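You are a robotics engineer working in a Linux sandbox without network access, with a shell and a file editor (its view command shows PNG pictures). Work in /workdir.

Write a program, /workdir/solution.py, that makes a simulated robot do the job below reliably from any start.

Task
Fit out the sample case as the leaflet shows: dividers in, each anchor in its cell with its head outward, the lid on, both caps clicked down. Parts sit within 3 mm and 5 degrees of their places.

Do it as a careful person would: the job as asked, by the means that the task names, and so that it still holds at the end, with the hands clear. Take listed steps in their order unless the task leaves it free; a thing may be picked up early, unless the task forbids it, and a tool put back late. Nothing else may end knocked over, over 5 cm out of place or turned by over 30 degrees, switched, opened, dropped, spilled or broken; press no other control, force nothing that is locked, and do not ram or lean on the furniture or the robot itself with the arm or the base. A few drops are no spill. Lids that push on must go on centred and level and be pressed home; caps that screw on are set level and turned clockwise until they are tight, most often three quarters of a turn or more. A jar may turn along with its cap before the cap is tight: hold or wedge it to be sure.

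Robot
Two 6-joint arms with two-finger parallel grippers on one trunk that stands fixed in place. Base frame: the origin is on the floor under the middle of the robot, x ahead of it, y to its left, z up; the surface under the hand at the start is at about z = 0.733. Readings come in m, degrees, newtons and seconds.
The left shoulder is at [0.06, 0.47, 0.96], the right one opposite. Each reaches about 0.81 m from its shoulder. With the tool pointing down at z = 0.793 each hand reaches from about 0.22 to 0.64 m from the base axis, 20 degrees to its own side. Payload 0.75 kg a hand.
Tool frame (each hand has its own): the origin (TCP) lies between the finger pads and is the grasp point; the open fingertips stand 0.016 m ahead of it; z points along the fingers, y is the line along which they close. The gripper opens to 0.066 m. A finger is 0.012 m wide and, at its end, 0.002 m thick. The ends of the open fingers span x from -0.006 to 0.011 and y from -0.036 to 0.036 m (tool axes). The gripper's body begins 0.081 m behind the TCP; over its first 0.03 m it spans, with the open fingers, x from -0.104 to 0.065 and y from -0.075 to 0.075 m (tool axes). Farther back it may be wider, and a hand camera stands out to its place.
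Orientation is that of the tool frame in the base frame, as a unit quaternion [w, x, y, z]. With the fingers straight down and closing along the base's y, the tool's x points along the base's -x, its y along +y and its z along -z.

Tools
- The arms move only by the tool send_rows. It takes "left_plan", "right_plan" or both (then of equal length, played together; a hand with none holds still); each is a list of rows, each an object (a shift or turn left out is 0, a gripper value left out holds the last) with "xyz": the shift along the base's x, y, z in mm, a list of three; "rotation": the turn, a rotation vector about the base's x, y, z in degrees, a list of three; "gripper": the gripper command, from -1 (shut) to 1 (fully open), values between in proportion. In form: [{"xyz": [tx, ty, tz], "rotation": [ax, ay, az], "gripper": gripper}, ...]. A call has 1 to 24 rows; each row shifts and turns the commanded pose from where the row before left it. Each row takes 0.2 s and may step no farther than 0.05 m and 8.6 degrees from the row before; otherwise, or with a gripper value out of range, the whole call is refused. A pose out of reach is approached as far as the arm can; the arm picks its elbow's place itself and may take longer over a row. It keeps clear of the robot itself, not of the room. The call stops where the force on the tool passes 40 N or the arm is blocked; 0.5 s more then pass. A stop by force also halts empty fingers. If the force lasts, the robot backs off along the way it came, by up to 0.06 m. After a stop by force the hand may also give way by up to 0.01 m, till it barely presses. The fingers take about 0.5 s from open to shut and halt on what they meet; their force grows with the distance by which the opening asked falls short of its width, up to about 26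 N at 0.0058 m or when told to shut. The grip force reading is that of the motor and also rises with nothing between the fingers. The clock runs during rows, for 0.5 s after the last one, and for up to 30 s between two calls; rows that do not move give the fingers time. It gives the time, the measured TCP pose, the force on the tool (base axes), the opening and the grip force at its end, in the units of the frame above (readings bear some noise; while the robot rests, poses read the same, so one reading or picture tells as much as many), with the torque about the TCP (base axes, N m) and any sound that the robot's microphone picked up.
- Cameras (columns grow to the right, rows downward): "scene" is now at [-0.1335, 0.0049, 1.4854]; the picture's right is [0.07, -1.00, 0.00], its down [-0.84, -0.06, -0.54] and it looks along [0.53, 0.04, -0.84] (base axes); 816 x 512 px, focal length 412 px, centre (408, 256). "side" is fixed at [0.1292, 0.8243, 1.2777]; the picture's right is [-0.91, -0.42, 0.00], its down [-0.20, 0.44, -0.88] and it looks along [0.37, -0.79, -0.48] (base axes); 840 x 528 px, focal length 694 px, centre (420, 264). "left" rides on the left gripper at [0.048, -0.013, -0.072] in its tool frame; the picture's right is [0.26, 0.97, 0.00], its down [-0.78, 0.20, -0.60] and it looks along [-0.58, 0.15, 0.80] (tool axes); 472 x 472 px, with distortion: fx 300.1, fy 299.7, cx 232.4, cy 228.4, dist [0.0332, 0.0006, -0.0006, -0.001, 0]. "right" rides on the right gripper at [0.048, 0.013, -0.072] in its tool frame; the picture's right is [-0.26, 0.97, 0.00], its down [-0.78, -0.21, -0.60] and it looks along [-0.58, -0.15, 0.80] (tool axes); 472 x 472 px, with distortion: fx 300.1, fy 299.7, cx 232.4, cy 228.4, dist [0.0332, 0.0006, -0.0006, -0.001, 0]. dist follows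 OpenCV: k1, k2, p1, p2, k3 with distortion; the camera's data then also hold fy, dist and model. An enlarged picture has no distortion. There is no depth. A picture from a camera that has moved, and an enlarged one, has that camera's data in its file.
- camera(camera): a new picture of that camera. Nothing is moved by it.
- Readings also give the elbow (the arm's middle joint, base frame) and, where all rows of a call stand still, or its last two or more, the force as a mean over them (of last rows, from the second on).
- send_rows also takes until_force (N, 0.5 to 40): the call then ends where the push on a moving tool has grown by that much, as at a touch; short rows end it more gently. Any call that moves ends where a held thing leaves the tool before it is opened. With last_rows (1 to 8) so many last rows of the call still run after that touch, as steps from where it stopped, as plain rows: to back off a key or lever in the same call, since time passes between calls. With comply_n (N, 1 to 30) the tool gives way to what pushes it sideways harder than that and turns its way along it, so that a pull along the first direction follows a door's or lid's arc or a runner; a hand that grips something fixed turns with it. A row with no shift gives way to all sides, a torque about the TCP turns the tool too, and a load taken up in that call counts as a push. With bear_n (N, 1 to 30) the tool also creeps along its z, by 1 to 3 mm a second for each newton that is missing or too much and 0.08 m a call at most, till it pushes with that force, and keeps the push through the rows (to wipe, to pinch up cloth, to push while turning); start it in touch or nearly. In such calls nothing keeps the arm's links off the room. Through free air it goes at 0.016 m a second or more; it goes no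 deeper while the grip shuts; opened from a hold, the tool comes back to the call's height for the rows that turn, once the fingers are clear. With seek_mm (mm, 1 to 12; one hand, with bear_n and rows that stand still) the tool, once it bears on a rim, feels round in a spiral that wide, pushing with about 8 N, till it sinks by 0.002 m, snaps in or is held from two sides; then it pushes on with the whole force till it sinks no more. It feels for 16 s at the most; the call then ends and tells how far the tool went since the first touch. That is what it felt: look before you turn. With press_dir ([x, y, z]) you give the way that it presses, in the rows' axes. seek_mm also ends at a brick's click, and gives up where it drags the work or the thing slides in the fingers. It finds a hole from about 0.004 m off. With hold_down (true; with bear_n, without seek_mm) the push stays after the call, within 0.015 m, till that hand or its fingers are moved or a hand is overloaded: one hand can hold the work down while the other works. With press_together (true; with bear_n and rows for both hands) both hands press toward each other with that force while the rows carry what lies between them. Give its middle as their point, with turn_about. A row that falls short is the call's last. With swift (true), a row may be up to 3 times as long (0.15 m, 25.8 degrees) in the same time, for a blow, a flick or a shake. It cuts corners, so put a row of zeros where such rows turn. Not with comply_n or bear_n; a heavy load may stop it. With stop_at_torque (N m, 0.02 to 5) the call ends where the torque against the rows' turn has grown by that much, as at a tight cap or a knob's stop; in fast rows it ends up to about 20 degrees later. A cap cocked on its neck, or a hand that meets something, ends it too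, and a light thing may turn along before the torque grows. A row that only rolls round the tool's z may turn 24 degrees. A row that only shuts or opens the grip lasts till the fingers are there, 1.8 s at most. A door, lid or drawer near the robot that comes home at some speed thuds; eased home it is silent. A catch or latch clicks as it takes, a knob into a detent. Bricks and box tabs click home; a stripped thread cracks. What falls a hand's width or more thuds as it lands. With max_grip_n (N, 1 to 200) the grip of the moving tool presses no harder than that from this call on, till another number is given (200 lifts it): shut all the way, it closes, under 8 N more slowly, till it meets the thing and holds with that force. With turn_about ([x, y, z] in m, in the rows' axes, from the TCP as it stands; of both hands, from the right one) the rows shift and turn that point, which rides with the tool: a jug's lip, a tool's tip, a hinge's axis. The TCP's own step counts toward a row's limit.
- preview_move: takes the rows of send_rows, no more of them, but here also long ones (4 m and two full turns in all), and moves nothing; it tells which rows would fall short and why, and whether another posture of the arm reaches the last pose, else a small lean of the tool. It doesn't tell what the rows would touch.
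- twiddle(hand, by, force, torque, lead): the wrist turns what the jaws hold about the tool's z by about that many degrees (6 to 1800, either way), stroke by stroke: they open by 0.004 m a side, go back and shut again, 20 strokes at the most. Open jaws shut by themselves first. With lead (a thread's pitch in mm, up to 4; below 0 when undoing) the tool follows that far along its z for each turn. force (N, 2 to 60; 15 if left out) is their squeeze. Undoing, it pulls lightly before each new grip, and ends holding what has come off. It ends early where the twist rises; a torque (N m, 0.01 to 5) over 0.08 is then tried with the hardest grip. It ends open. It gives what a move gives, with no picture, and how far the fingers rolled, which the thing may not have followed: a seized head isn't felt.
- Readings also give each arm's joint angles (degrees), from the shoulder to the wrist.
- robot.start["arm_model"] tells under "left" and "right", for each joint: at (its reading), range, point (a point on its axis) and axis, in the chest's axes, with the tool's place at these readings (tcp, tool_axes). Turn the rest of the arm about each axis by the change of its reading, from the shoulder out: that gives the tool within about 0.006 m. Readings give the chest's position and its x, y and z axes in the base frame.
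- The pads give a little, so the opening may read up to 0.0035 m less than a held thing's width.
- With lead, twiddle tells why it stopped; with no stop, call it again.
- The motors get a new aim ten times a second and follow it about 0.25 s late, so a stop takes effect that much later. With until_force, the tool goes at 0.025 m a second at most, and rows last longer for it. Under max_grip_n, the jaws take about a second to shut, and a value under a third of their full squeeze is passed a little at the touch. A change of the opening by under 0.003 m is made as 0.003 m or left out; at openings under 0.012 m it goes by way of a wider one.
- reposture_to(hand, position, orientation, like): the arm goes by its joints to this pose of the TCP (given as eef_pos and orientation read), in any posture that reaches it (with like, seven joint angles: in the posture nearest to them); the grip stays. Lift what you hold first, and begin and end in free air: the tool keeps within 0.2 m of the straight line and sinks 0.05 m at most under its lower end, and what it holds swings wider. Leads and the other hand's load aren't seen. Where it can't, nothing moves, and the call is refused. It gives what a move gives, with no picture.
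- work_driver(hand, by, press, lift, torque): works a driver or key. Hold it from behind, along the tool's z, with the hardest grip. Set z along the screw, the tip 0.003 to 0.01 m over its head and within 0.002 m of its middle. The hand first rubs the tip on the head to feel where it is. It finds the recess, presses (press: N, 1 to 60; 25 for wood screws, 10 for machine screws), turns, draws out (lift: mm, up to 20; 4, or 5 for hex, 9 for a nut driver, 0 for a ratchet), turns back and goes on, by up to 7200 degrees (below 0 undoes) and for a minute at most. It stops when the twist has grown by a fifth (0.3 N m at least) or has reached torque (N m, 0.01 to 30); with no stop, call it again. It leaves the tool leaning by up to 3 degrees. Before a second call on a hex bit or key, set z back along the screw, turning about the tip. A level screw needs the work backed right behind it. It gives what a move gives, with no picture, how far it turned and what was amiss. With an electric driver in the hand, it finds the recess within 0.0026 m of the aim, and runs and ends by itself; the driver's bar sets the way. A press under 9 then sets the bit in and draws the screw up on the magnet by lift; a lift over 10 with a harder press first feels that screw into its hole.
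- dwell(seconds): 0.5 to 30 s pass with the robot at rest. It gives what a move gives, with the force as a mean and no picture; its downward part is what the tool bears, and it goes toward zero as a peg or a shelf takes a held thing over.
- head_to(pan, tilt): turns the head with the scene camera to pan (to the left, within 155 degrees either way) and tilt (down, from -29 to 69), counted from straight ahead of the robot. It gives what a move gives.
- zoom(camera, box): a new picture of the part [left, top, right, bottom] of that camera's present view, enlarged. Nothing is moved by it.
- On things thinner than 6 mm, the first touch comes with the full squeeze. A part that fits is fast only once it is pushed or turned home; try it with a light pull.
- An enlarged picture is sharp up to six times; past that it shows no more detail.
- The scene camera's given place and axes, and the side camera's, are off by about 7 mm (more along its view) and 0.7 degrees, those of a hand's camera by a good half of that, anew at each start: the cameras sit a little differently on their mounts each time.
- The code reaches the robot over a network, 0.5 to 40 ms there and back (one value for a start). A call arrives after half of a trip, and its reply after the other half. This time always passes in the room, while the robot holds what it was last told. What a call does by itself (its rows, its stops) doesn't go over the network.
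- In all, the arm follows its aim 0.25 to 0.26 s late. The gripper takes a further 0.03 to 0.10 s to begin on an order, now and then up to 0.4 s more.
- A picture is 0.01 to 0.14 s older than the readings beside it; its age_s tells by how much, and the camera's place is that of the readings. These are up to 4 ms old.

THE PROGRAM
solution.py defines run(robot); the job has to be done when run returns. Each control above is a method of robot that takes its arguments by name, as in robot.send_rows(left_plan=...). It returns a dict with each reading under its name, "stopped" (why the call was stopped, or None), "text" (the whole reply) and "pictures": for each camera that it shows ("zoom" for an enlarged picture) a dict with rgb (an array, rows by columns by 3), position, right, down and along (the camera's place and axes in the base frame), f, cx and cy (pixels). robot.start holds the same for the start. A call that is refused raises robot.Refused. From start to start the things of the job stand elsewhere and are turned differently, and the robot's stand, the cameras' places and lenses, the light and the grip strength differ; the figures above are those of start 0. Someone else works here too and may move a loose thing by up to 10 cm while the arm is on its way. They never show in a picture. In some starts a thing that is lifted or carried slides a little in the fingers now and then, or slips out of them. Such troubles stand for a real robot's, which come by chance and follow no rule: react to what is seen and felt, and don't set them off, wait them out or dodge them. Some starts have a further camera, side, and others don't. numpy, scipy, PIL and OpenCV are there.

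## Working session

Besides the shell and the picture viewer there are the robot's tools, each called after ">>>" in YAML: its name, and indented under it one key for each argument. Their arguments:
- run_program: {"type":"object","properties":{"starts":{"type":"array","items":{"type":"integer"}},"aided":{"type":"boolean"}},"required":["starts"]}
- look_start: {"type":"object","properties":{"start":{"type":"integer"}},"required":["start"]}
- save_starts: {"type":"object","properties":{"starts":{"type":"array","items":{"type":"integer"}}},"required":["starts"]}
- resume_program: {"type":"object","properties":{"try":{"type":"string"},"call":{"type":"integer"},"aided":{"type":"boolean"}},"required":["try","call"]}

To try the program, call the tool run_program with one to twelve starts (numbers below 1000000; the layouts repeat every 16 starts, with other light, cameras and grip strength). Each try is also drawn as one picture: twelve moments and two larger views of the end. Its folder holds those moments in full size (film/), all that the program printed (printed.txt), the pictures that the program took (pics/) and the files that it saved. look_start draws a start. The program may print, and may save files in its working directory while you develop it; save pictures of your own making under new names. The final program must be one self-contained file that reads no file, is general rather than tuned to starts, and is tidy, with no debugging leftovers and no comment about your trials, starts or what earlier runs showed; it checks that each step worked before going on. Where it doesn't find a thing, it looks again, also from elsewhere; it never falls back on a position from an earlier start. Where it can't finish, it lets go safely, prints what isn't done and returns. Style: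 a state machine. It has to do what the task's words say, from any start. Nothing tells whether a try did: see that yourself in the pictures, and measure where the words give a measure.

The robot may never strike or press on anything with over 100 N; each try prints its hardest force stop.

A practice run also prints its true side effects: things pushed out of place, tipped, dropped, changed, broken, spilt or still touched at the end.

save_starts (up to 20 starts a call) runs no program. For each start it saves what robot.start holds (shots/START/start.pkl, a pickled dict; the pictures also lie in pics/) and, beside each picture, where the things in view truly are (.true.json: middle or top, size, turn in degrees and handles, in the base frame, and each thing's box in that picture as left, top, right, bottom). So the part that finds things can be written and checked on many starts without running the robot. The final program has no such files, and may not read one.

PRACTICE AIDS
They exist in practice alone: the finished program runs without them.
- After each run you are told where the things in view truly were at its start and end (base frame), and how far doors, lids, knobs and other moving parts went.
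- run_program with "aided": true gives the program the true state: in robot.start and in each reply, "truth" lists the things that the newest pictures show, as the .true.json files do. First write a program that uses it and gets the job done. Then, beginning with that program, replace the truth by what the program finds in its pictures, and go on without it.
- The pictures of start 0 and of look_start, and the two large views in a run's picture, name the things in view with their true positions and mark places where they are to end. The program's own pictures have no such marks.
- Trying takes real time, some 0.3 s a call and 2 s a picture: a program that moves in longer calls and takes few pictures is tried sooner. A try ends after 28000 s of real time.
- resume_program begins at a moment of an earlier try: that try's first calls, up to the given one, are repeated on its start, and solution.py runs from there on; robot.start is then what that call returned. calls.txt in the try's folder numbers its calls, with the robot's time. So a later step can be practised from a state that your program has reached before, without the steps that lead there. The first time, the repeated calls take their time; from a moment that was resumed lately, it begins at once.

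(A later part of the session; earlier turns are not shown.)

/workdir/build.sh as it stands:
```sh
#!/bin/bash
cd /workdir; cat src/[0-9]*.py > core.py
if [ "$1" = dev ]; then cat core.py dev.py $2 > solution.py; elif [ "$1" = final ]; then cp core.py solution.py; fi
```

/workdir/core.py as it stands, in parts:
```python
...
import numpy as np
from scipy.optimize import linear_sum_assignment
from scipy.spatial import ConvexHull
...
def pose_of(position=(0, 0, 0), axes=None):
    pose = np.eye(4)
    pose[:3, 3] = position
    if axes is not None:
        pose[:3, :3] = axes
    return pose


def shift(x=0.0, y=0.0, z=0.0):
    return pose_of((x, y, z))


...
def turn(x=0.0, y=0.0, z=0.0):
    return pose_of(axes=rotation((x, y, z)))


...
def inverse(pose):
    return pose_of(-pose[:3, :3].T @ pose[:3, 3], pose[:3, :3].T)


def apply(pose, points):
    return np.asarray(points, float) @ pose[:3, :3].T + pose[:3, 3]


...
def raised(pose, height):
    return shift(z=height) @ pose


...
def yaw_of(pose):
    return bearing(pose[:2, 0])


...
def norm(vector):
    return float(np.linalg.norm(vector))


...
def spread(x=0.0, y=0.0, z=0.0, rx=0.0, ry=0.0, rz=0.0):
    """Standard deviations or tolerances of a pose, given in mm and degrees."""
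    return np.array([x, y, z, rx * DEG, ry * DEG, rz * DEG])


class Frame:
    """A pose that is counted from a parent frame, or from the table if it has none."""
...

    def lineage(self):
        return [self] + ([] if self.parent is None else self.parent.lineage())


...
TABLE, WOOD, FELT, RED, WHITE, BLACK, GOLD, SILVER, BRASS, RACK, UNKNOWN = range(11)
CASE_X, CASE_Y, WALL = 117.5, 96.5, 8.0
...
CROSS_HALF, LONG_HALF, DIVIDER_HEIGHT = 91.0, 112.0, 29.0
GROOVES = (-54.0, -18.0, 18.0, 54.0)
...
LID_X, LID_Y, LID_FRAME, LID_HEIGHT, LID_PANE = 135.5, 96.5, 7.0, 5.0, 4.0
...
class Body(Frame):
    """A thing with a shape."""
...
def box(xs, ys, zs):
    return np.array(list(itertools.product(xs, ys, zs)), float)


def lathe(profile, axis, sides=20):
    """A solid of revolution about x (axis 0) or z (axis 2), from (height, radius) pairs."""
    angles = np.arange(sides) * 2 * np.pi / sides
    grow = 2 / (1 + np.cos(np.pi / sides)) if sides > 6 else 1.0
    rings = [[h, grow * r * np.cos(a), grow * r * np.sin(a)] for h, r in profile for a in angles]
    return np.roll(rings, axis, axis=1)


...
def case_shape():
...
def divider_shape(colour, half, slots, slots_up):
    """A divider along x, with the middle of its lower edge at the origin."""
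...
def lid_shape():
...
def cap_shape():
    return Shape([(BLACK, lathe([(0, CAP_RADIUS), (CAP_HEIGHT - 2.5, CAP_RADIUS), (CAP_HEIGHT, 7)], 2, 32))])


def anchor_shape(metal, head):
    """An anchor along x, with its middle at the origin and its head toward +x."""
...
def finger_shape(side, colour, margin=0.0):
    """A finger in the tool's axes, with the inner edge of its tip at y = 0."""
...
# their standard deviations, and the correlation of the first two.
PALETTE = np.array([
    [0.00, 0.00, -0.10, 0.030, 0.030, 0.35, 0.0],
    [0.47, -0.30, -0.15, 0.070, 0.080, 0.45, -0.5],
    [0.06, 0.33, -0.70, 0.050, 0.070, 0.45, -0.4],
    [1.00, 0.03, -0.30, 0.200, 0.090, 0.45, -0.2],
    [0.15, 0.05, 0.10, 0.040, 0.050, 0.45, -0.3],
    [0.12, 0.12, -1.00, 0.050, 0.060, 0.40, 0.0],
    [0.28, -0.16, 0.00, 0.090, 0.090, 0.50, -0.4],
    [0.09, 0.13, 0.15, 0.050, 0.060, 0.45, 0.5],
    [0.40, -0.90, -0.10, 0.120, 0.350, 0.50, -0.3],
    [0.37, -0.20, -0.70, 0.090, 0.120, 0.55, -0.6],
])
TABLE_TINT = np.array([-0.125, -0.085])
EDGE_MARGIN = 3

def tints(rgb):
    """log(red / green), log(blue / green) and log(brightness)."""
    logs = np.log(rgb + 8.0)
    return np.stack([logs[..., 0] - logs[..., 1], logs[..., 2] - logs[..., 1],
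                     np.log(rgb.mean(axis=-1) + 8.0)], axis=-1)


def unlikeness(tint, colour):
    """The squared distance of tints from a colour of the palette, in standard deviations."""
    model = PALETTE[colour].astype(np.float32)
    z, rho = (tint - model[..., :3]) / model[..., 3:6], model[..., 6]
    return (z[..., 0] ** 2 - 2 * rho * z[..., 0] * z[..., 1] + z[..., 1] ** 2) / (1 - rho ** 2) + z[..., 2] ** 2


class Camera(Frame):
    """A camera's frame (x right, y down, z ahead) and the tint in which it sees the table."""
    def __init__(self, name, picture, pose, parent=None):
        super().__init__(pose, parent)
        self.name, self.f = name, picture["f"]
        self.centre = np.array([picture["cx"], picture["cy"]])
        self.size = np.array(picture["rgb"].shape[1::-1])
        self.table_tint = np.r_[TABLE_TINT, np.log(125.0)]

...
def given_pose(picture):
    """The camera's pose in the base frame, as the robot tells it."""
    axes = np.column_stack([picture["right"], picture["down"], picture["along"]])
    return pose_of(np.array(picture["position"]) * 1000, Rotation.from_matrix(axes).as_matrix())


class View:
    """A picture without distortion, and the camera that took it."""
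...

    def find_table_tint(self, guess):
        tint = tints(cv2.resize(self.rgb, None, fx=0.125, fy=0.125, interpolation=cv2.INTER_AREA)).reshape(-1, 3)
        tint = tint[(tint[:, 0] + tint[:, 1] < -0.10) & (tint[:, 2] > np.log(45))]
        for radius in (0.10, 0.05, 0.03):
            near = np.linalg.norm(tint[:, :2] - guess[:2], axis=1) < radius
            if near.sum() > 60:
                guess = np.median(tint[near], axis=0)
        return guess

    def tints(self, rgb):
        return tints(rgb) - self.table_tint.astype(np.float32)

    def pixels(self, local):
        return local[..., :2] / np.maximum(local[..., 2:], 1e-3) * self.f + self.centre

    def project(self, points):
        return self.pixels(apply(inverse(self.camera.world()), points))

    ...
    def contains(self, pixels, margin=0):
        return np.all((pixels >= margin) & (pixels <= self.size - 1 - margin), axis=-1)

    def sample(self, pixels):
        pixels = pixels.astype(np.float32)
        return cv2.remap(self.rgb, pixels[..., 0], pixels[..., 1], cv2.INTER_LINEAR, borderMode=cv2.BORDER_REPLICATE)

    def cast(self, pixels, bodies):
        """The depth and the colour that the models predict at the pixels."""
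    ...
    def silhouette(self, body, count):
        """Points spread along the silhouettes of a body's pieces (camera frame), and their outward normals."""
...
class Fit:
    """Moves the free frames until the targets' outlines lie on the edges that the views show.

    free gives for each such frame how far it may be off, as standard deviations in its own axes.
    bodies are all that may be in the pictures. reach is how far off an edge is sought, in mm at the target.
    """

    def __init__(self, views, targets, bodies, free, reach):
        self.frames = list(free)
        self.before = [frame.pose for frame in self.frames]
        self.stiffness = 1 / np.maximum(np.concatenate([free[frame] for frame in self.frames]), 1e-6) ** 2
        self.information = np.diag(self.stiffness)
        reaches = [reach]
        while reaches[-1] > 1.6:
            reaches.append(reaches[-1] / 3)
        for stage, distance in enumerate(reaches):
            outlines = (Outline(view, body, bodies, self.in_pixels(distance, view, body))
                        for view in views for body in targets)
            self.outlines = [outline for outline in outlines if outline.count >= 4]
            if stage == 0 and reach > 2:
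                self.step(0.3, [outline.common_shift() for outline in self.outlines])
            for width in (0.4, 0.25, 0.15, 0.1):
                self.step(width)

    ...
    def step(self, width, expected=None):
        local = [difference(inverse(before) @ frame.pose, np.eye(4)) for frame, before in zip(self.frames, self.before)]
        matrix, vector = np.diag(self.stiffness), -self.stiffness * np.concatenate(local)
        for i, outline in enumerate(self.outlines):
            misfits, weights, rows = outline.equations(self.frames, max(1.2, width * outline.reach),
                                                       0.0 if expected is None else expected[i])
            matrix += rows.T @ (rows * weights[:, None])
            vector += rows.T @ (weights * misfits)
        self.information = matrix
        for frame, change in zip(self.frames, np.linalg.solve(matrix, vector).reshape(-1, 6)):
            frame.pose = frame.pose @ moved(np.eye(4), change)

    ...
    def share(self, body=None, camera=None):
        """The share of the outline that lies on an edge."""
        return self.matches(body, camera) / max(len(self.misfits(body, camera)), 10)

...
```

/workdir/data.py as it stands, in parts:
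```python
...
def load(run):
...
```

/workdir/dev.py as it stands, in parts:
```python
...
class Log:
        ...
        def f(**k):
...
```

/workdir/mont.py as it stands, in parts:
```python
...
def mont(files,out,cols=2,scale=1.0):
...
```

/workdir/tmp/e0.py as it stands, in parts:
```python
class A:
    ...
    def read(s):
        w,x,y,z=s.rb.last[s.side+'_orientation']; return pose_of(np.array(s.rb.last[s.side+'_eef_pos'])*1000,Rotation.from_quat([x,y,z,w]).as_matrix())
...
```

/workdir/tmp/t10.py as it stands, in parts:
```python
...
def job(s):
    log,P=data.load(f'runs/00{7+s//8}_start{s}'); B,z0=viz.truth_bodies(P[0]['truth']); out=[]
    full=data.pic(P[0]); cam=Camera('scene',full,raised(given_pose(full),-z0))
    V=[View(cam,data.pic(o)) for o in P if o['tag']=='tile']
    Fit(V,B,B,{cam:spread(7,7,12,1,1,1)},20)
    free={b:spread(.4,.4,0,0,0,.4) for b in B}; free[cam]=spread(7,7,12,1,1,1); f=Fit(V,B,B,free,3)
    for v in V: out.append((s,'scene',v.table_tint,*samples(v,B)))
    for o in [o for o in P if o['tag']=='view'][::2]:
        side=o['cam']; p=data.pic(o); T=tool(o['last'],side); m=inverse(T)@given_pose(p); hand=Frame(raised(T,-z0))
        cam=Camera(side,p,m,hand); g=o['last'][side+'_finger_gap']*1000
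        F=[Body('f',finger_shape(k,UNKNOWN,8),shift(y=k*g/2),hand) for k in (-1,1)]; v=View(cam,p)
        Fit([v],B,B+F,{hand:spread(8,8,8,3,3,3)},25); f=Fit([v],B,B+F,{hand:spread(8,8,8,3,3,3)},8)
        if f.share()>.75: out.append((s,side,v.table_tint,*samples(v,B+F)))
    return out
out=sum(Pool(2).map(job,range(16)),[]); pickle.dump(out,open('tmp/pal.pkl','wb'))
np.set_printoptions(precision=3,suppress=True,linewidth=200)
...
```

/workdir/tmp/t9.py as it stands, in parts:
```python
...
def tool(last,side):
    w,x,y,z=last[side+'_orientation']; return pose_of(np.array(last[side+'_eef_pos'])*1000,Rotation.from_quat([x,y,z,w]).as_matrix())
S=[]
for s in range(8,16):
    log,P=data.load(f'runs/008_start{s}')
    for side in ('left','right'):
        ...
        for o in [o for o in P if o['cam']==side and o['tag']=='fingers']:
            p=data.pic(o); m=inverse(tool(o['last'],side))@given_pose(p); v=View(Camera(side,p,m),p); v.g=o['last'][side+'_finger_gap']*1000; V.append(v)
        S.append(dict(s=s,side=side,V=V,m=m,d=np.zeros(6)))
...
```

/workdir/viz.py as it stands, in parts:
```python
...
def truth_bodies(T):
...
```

View /workdir/tmp/a.png

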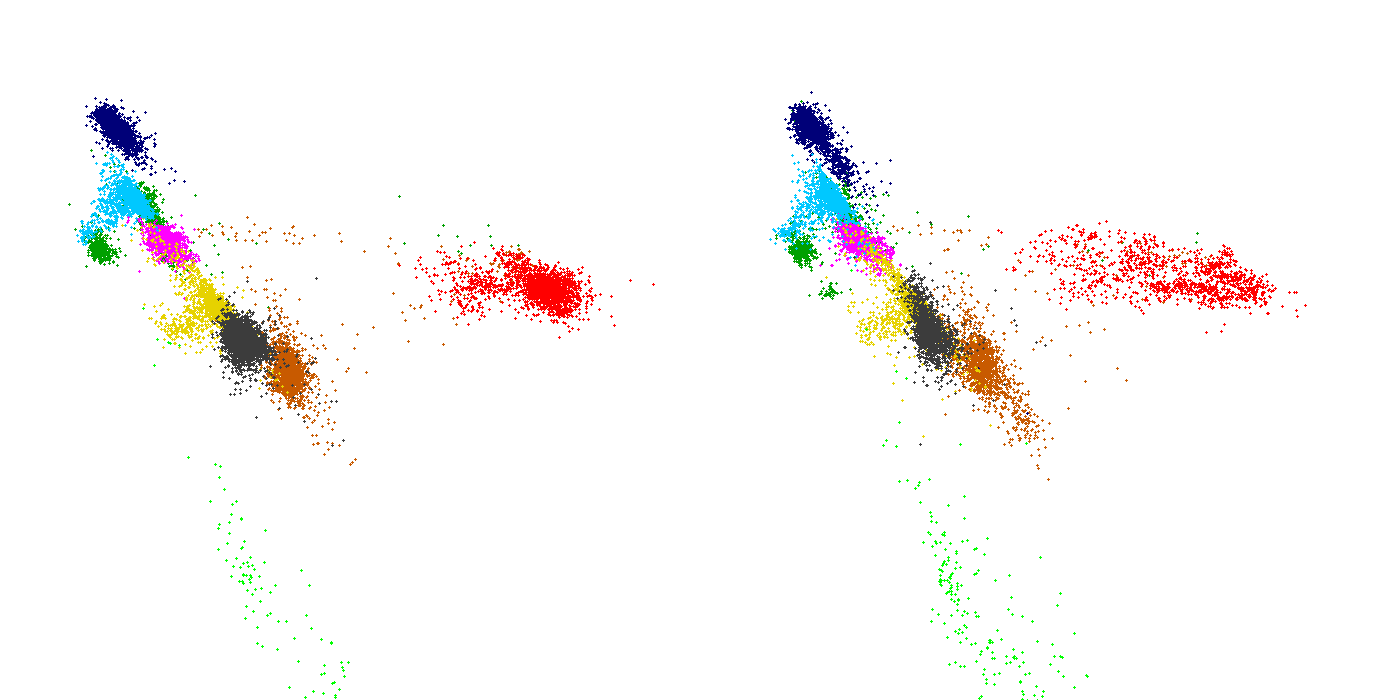

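```bash
cd /workdir && export OMP_NUM_THREADS=1 && python - <<'E'
import pickle,numpy as np
np.set_printoptions(precision=3,suppress=True,linewidth=200)
out=pickle.load(open('tmp/pal.pkl','rb'))
for s in range(16):
    print(s,*[(np.ptp([o[2] for o in out if o[0]==s and o[1]==c],axis=0)) for c in ('scene','left','right') if any(o[0]==s and o[1]==c for o in out)])
s=open('src/30_vision.py').read()
a=s.index('PALETTE = np'); b=s.index('EDGE_MARGIN = 3')
s=s[:a]+'''PALETTE = np.array([
    [0.00, 0.00, -0.10, 0.030, 0.030, 0.35, 0.0],
    [0.46, -0.29, -0.42, 0.065, 0.080, 0.40, -0.3],
    [0.04, 0.29, -0.70, 0.045, 0.060, 0.35, -0.6],
    [1.00, -0.08, -0.55, 0.200, 0.070, 0.40, -0.2],
    [0.15, 0.025, -0.05, 0.040, 0.040, 0.45, -0.4],
    [0.12, 0.10, -1.05, 0.045, 0.055, 0.30, -0.3],
    [0.27, -0.14, 0.00, 0.070, 0.070, 0.40, -0.5],
    [0.085, 0.12, 0.15, 0.045, 0.045, 0.38, 0.1],
    [0.45, -0.93, -0.45, 0.140, 0.250, 0.45, -0.7],
    [0.335, -0.215, -0.75, 0.045, 0.055, 0.35, -0.4],
])
'''+s[b:]
s=s.replace("self.table_tint = np.r_[TABLE_TINT, np.log(125.0)]","self.table_tint = None")
a=s.index('    def find_table_tint'); b=s.index('    def tints(self')
s=s[:a]+'''    def find_table_tint(self, guess):
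        """The commonest green of the picture, or the green that is nearest to the guess."""
        tint = tints(cv2.resize(self.rgb, None, fx=0.125, fy=0.125, interpolation=cv2.INTER_AREA)).reshape(-1, 3)
        tint = tint[(np.abs(tint[:, 0] + tint[:, 1] + 0.21) < 0.09) & (tint[:, 0] < 0.03) & (tint[:, 2] > np.log(45))]
        if guess is None:
            guesses = np.vstack([[-0.1, -0.1, np.log(120)], tint[::8]])
            guess = guesses[np.argmax((np.linalg.norm(guesses[:, None, :2] - tint[:, :2], axis=2) < 0.02).sum(axis=1))]
        for radius in (0.05, 0.03):
            near = np.linalg.norm(tint[:, :2] - guess[:2], axis=1) < radius
            if near.sum() > 60:
                guess = np.median(tint[near], axis=0)
        return guess

'''+s[b:]
# priors in level axes, or as a covariance
s=s.replace('''        self.stiffness = 1 / np.maximum(np.concatenate([free[frame] for frame in self.frames]), 1e-6) ** 2
        self.information = np.diag(self.stiffness)
''','''        self.stiffness = block_diag(*[frame.level_axes().T @ np.diag(1 / np.maximum(free[frame], 1e-5) ** 2)
                                      @ frame.level_axes() for frame in self.frames])
        self.information = self.stiffness
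''')
s=s.replace("matrix, vector = np.diag(self.stiffness), -self.stiffness * np.concatenate(local)","matrix, vector = self.stiffness.copy(), -self.stiffness @ np.concatenate(local)")
s=s.replace("as standard deviations in its own axes","as standard deviations in its level axes")
open('src/30_vision.py','w').write(s)
s=open('src/10_head.py').read()
s=s.replace("from scipy.optimize","from scipy.linalg import block_diag\nfrom scipy.optimize")
s=s.replace('''    def lineage(self):''','''    def level_axes(self):
        """Takes a small shift and turn from the frame's own axes to level ones with the same yaw."""
        world = self.world()
        axes = (turn(z=-yaw_of(world)) @ world)[:3, :3]
        return block_diag(axes, axes)

    def lineage(self):''')
open('src/10_head.py','w').write(s)
E
cat > src/40_overview.py <<'E'

# ------------------------------------------------------------------------------------- table overview

GRID_STEP, GRID_ORIGIN, GRID_SHAPE = 2.5, np.array([100.0, -720.0]), (330, 576)


def cells_of(points):
    """The rows and columns of the table grid under the points."""
    cells = np.rint((np.asarray(points)[..., :2] - GRID_ORIGIN) / GRID_STEP).astype(int)
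    return tuple(np.moveaxis(np.clip(cells, 0, np.array(GRID_SHAPE) - 1), -1, 0))


def paint(grid, points, value, origin=GRID_ORIGIN):
    """Fills the convex hull of the points, as seen from above."""
    corners = np.rint((points[:, 1::-1] - origin[::-1]) / GRID_STEP * 16).astype(np.int32)
    cv2.fillConvexPoly(grid, cv2.convexHull(corners), float(value), shift=4)


def grown(grid, distance):
    size = 2 * int(round(distance / GRID_STEP)) + 1
    return cv2.dilate(grid.astype(np.float32), cv2.getStructuringElement(cv2.MORPH_ELLIPSE, (size, size)))


def patch(half_x, half_y, x=0.0, y=0.0):
    return box((x - half_x, x + half_x), (y - half_y, y + half_y), [0])


class Overview:
    """The table as seen from above, put together from views of one camera."""

    def __init__(self, views):
        self.views, self.eye = views, views[0].camera.world()[:3, 3]
        self.layers = {}

    def colours(self, height):
        """The colour seen at each cell of a level plane."""
        if height not in self.layers:
            places = np.dstack([np.dstack(np.indices(GRID_SHAPE)) * GRID_STEP + GRID_ORIGIN,
                                np.full(GRID_SHAPE, height)])
            tint = np.full(GRID_SHAPE + (3,), 9, np.float32)
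            for view in self.views:
                pixels = view.project(places)
                seen = view.contains(pixels, 1)
                tint[seen] = view.tints(view.sample(pixels)[seen])
            distance = np.array([unlikeness(tint, colour) + 2 * np.log(PALETTE[colour, 3:6].prod() / 3e-4)
                                 for colour in range(UNKNOWN)] + [np.full(GRID_SHAPE, 30)])
            self.layers[height] = distance.argmin(axis=0)
        return self.layers[height]

    def covered(self, bodies, height):
        """The cells of a level plane at which the bodies are seen."""
        grid = np.zeros(GRID_SHAPE, np.float32)
        for body in bodies:
            pose = body.world()
            for piece in body.shape.pieces:
                rays = apply(pose, piece) - self.eye
                paint(grid, self.eye + rays * (height - self.eye[2]) / np.minimum(rays[:, 2:], -50), 1)
        return grown(grid, 3) > 0

    def search(self, pattern, height, known, count=1, turns=60):
        """The likeliest poses of a pattern, best first, each with a score of up to 1.

        The pattern lists colours and patches: these colours are on these patches and not around them.
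        """
        free = ~self.covered(known, height)
        evidence = [(np.isin(self.colours(height), colours) & free).astype(np.float32) for colours, _ in pattern]
        radius = max(np.linalg.norm(np.vstack(patches), axis=1).max() for _, patches in pattern)
        half = int(radius / GRID_STEP) + 8
        best, best_yaw = np.zeros(GRID_SHAPE, np.float32), np.zeros(GRID_SHAPE)
        for yaw in np.arange(turns * len(pattern)) * np.pi / turns:
            score = 0
            for seen, (_, patches) in zip(evidence, pattern):
                inside = np.zeros((2 * half + 1,) * 2, np.float32)
                for corners in patches:
                    paint(inside, apply(turn(z=yaw), corners), 1, np.full(2, -half * GRID_STEP))
                around = grown(inside, 16) - grown(inside, 7)
                score = score + cv2.filter2D(seen, -1, inside / inside.sum() - around / around.sum()) / len(pattern)
            best_yaw[score > best] = yaw
            best = np.maximum(best, score)
        found = []
        while len(found) < count and best.max() > 0.15:
            cell = np.unravel_index(best.argmax(), GRID_SHAPE)
            pose = shift(*(np.array(cell) * GRID_STEP + GRID_ORIGIN)) @ turn(z=best_yaw[cell])
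            found.append((pose, float(best[cell])))
            size = np.abs(np.vstack([corners for _, patches in pattern for corners in patches])).max(axis=0)
            paint(best, apply(pose, patch(size[0] + 14, size[1] + 12)), 0)
        return found

E
./build.sh; cat > tmp/t11.py <<'E'
import sys,time,pickle; sys.path.insert(0,'.')
from core import *; import data, viz; from mont import mont
from multiprocessing import Pool
COL=np.array([(90,130,90),(0,90,200),(120,0,0),(0,0,255),(255,255,255),(0,0,0),(0,210,230),(255,200,150),(0,255,0),(30,60,90),(255,0,255)],np.uint8)
def job(s):
    log,P=data.load(f'runs/00{7+s//8}_start{s}'); full=data.pic(P[0]); cam=Camera('scene',full,raised(given_pose(full),-733))
    V=[View(cam,data.pic(o)) for o in P if o['tag']=='tile']; t=time.time(); O=Overview(V); im=COL[O.colours(10)].copy()
    lid=[patch(LID_X,2,y=k*93) for k in (-1,1)]+[patch(2,LID_Y,x=k*132) for k in (-1,1)]
    txt=str(s)
    for pat,h,n,tn in (([((WOOD,FELT),[patch(CASE_X,CASE_Y)])],22,1,36),([((RED,),[patch(91,9,y=-52)]),((WHITE,),[patch(112,48,y=13)])],22,1,36),([((RED,),lid)],3,1,90),([((GOLD,),[patch(46,4.5)])],10,6,24),([((SILVER,),[patch(46,4.5)])],10,6,24),([((BLACK,),[lathe([(0,8)],2)])],10,3,1)):
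        R=O.search(pat,h,[],n,tn); txt+=' | '+' '.join('%.2f'%r[1] for r in R)
        for p,sc in R:
            for _,ps in pat:
                for c in ps: cv2.polylines(im,[cv2.convexHull(np.array(cells_of(apply(p,c*[1.1,1.3 if n==1 else 2,1] if n>1 else c))[::-1]).T.astype(np.int32).copy())],True,(255,255,0),1)
    print(txt,'%.1f'%(time.time()-t)); return im[::-1,::-1]
mont(Pool(2).map(job,range(16)),'tmp/a.png',4,.7)
E
python tmp/t11.py
```

```text
0 [0.018 0.015 0.243] [0.006 0.006 0.135] [0.007 0.005 0.037]
1 [0.012 0.014 0.095] [0.011 0.003 0.141] [0.005 0.001 0.055]
2 [0.007 0.012 0.101] [0.001 0.001 0.002] [0.001 0.002 0.137]
3 [0.01  0.016 0.112] [0.001 0.003 0.127] [0.001 0.001 0.101]
4 [0.011 0.013 0.211] [0.013 0.007 0.112] [0.006 0.001 0.054]
5 [0.015 0.008 0.168] [0.01  0.003 0.112] [0.011 0.003 0.272]
6 [0.033 0.046 0.227] [0.001 0.011 0.334] [0.023 0.014 0.17 ]
7 [0.011 0.017 0.218] [0.006 0.015 0.168] [0.001 0.006 0.112]
8 [0.029 0.021 0.267] [0.006 0.006 0.17 ] [0.004 0.009 0.092]
9 [0.043 0.067 0.416] [0.005 0.013 0.286] [0.    0.001 0.033]
10 [0.021 0.017 0.197] [0.029 0.01  0.311] [0.009 0.017 0.285]
11 [0.024 0.017 0.27 ] [0.012 0.01  0.177] [0.005 0.012 0.093]
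12 [0.046 0.1   0.315] [0.051 0.101 0.221] [0.078 0.084 0.281]
13 [0.014 0.009 0.167] [0.009 0.01  0.084] [0.016 0.007 0.176]
14 [0.016 0.012 0.114] [0.016 0.005 0.102] [0.041 0.03  0.519]
15 [0.022 0.014 0.205] [0.009 0.007 0.1  ] [0.003 0.004 0.055]
0 | 0.77 | 0.93 | 0.91 | 0.94 0.93 0.89 0.69 0.67 0.61 | 1.00 1.00 0.93 0.90 0.87 0.83 | 0.98 0.91 0.68 2.7
1 | 0.77 | 0.91 | 0.90 | 0.96 0.93 0.86 0.70 0.62 0.51 | 0.99 0.98 0.97 0.88 0.87 0.76 | 0.91 0.91 0.84 2.6
4 | 0.80 | 0.92 | 0.54 | 0.96 0.91 0.79 0.75 0.75 0.62 | 1.00 0.99 0.96 0.89 0.88 0.72 | 0.96 0.93 0.80 2.5
5 | 0.77 | 0.85 | 0.89 | 0.95 0.95 0.94 0.86 0.81 0.59 | 0.99 0.99 0.98 0.92 0.90 0.88 | 0.96 0.95 0.82 2.5
8 | 0.77 | 0.38 | 0.89 | 0.91 0.90 0.88 0.75 0.63 0.56 | 1.00 0.96 0.90 0.88 0.80 0.75 | 0.96 0.69 0.65 2.6
9 | 0.78 | 0.86 | 0.80 | 0.93 0.92 0.90 0.78 0.70 0.64 | 0.99 0.88 0.87 0.85 0.58 0.56 | 0.95 0.93 0.76 2.6
12 | 0.76 | 0.65 | 0.82 | 0.96 0.90 0.87 0.80 0.75 0.64 | 1.00 0.98 0.88 0.87 0.74 0.60 | 0.98 0.96 0.87 2.5
13 | 0.77 | 0.91 | 0.94 | 0.97 0.94 0.84 0.73 0.65 0.54 | 1.00 0.99 0.97 0.90 0.88 0.77 | 0.98 0.96 0.87 2.5
2 | 0.77 | 0.92 | 0.93 | 0.95 0.93 0.83 0.70 0.69 0.52 | 0.99 0.99 0.99 0.91 0.90 0.86 | 0.93 0.91 0.79 2.7
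3 | 0.78 | 0.62 | 0.93 | 0.95 0.95 0.86 0.77 0.75 0.69 | 1.00 0.99 0.96 0.88 0.87 0.76 | 0.91 0.90 0.83 2.7
6 | 0.74 | 0.83 | 0.93 | 0.96 0.93 0.77 0.69 0.61 0.59 | 1.00 0.94 0.90 0.89 0.89 0.87 | 1.00 0.96 0.85 2.6
7 | 0.65 | 0.82 | 0.92 | 0.93 0.93 0.90 0.75 0.68 0.64 | 0.99 0.99 0.94 0.88 0.87 0.85 | 0.89 0.89 0.76 2.5
10 | 0.75 | 0.43 | 0.80 | 0.80 0.74 0.64 0.63 0.63 0.62 | 1.00 0.99 0.98 0.93 0.88 0.68 | 0.95 0.93 0.91 2.6
11 | 0.76 | 0.91 | 0.95 | 0.94 0.94 0.90 0.79 0.75 0.67 | 0.99 0.96 0.96 0.88 0.86 0.81 | 0.99 0.91 0.85 2.6
14 | 0.77 | 0.57 | 0.93 | 0.93 0.91 0.91 0.71 0.68 0.66 | 0.99 0.98 0.94 0.89 0.88 0.67 | 1.00 0.81 0.73 2.6
15 | 0.74 | 0.59 | 0.95 | 0.95 0.95 0.88 0.80 0.67 0.53 | 0.98 0.94 0.89 0.88 0.84 0.83 | 0.99 0.73 0.72 2.6
```

View /workdir/tmp/a.png

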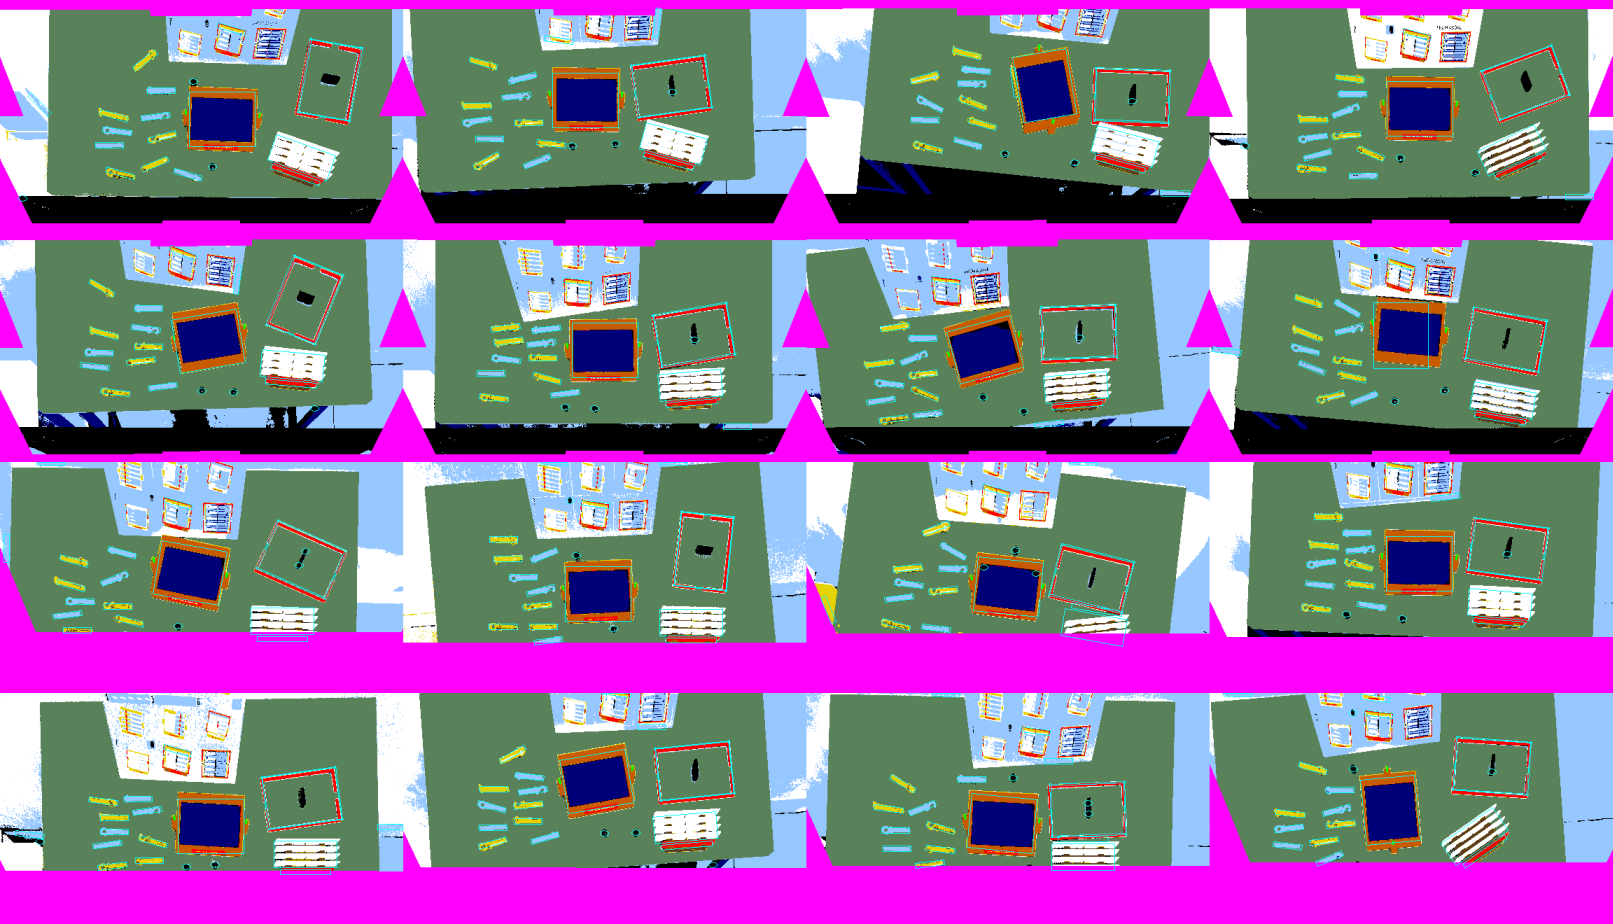

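```bash
cd /workdir && export OMP_NUM_THREADS=1 && sed -i 's/\[0.00, 0.00, -0.10, 0.030, 0.030, 0.35, 0.0\]/[0.00, 0.00, -0.10, 0.032, 0.042, 0.35, -0.45]/' src/30_vision.py && ./build.sh && cat > tmp/t12.py <<'E'
import sys,time,pickle; sys.path.insert(0,'.')
from core import *; import data, viz; from mont import mont
from multiprocessing import Pool
def tool(last,side):
    w,x,y,z=last[side+'_orientation']; return pose_of(np.array(last[side+'_eef_pos'])*1000,Rotation.from_quat([x,y,z,w]).as_matrix())
def job(s):
    log,P=data.load(f'runs/008_start{s}'); B,z0=viz.truth_bodies(P[0]['truth'])
    full=data.pic(P[0]); cam=Camera('scene',full,raised(given_pose(full),-z0))
    V=[View(cam,data.pic(o)) for o in P if o['tag']=='tile']
    Fit(V,B,B,{cam:spread(7,7,12,1,1,1)},20); O=Overview(V)
    lid=[patch(LID_X,2,y=k*93) for k in (-1,1)]+[patch(2,LID_Y,x=k*132) for k in (-1,1)]
    b=Body('lid',lid_shape(),O.search([((RED,),lid)],3,B,1,90)[0][0]); B.append(b); f=Fit(V,[b],B,{b:spread(5,5,0,0,0,2)},8); txt='%d lid %.2f'%(s,f.share())
    for p,sc in O.search([((BLACK,),[lathe([(0,8)],2)])],10,B,2,1):
        if p[0,3]<700:
            b=Body('cap',cap_shape(),p); f=Fit(V,[b],B+[b],{b:spread(5,5)},8); txt+=' cap %.2f'%f.share()
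            if f.share()>.4: B.append(b)
    for o in [o for o in P if o['tag']=='view'][::2]+[o for o in P if o['tag']=='fingers'][::3]:
        side=o['cam']; p=data.pic(o); T=tool(o['last'],side); m=inverse(T)@given_pose(p); hand=Frame(raised(T,-z0))
        cam=Camera(side,p,m,hand); g=o['last'][side+'_finger_gap']*1000
        v=View(cam,p); F=[Body('f',finger_shape(k,BLACK),shift(y=k*g/2),hand) for k in (-1,1)]; Fit([v],F,F,{cam:spread(5,5,5,.3,.3,.3)},12)
        F=[Body('f',finger_shape(k,UNKNOWN,2),shift(y=k*g/2),hand) for k in (-1,1)]; v.F=F
        Fit([v],B,B+F,{hand:spread(8,8,8,3,3,3)},25); f=Fit([v],B,B+F,{hand:spread(8,8,8,3,3,3)},8)
        if f.share()>.5: V.append(v)
        txt+=' %.2f'%f.share()
    print(txt)
    for v in V: v.rgb=np.uint8(v.rgb+.5)
    return B,V
out=Pool(2).map(job,range(8,16)); pickle.dump(out,open('tmp/bundle.pkl','wb'))
E
time python tmp/t12.py; cat > tmp/t13.py <<'E'
import sys,time,pickle; sys.path.insert(0,'.')
from core import *; import core, viz; from mont import mont
out=pickle.load(open('tmp/bundle.pkl','rb'))
def shape_for(n):
    if 'case' in n: return case_shape()
    if 'anchor' in n: m,h,_=n.split(); return anchor_shape(GOLD if m=='gold' else SILVER,h)
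    if 'divider' in n: return divider_shape(RED,CROSS_HALF,GROOVES,True) if 'red' in n else divider_shape(WHITE,LONG_HALF,(0.,),False)
    return getattr(core,n+'_shape')()
ims=[]
for spec in sys.argv[1:]:
    name,pt,rad,n=spec.split(':'); pt=np.array(eval(pt),float); rad=float(rad); C=[]; sh=None
    for B,V in out:
        for b in B:
            if name in b.name:
                X=apply(b.world(),pt)
                for v in V[6:]:
                    l=apply(inverse(v.camera.world()),X); p=v.pixels(l)
                    if l[2]>0 and v.contains(p,25) and v.cast(p+np.array([[0,0],[12,0],[-12,0],[0,12]]),v.F)[0].min()==np.inf: C.append((l[2],v,b,p))
    C.sort(key=lambda c:c[0])
    for z,v,b,p in C[:int(n)]:
        k=170/(rad*v.f/z); im=cv2.warpAffine(v.rgb[...,::-1],np.array([[k,0,170-k*p[0]],[0,k,170-k*p[1]]]),(340,340),flags=cv2.INTER_CUBIC); im=np.uint8(np.clip(im*1.4,0,255))
        sh=sh or shape_for(b.name); b.shape=sh; L,N=v.silhouette(b,6000); px=v.pixels(L); ok=v.cast(px+N*.4,[b])[0]>L[:,2]+(.8 if 'anchor' in b.name else -1)
        for q in (px[ok]-p)*k+170: cv2.circle(im,(int(q[0]*8),int(q[1]*8)),8,(0,255,255),-1,cv2.LINE_AA,3)
        ims.append(im)
mont(ims,'tmp/a.png',5)
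E
python tmp/t13.py "lid:132,0,3:35:2" "lid:0,0,12:50:3" "cap:0,0,9:22:3" "rack:60,0,12:70:2" "hook anchor:25,0,0:35:3" "eye anchor:25,0,0:35:2"
```

```text
8 lid 0.85 cap 1.00 0.72 0.64 0.92 0.86 0.96 0.90 0.89 0.91 0.77 0.90 0.85 0.86 0.71 0.92
10 lid 0.85 cap 1.00 cap 0.00 0.89 0.92 0.91 0.84 0.77 0.90 0.99 0.91 0.89 0.77 0.82 0.68 0.66 0.87
12 lid 0.91 cap 1.00 cap 0.97 0.78 0.87 0.80 0.82 0.82 0.78 0.94 0.86 0.90 0.91 0.97 0.96 0.66 0.84
14 lid 0.70 cap 1.00 cap 0.24 0.86 0.67 0.79 0.69 0.72 0.75 0.85 0.92 0.86 0.86 0.80 0.90 0.72 1.00
9 lid 0.90 cap 1.00 cap 1.00 0.83 0.88 0.83 0.99 0.67 0.79 0.97 0.98 0.31 0.87 0.99 0.89 0.74 0.76
11 lid 0.82 cap 1.00 cap 1.00 0.84 0.63 0.62 0.84 0.80 0.49 0.92 0.23 0.73 0.74 0.50 0.65 0.67 0.86
13 lid 0.80 cap 1.00 cap 1.00 0.84 0.70 0.91 0.21 0.91 0.85 0.95 0.91 0.93 0.88 0.96 0.90 0.76 0.94
15 lid 0.85 cap 1.00 0.94 0.92 0.81 0.82 0.92 0.75 0.93 0.93 0.95 0.98 0.00 0.99 0.66 0.99
real	0m23.307s
user	0m43.587s
sys	0m0.848s
```

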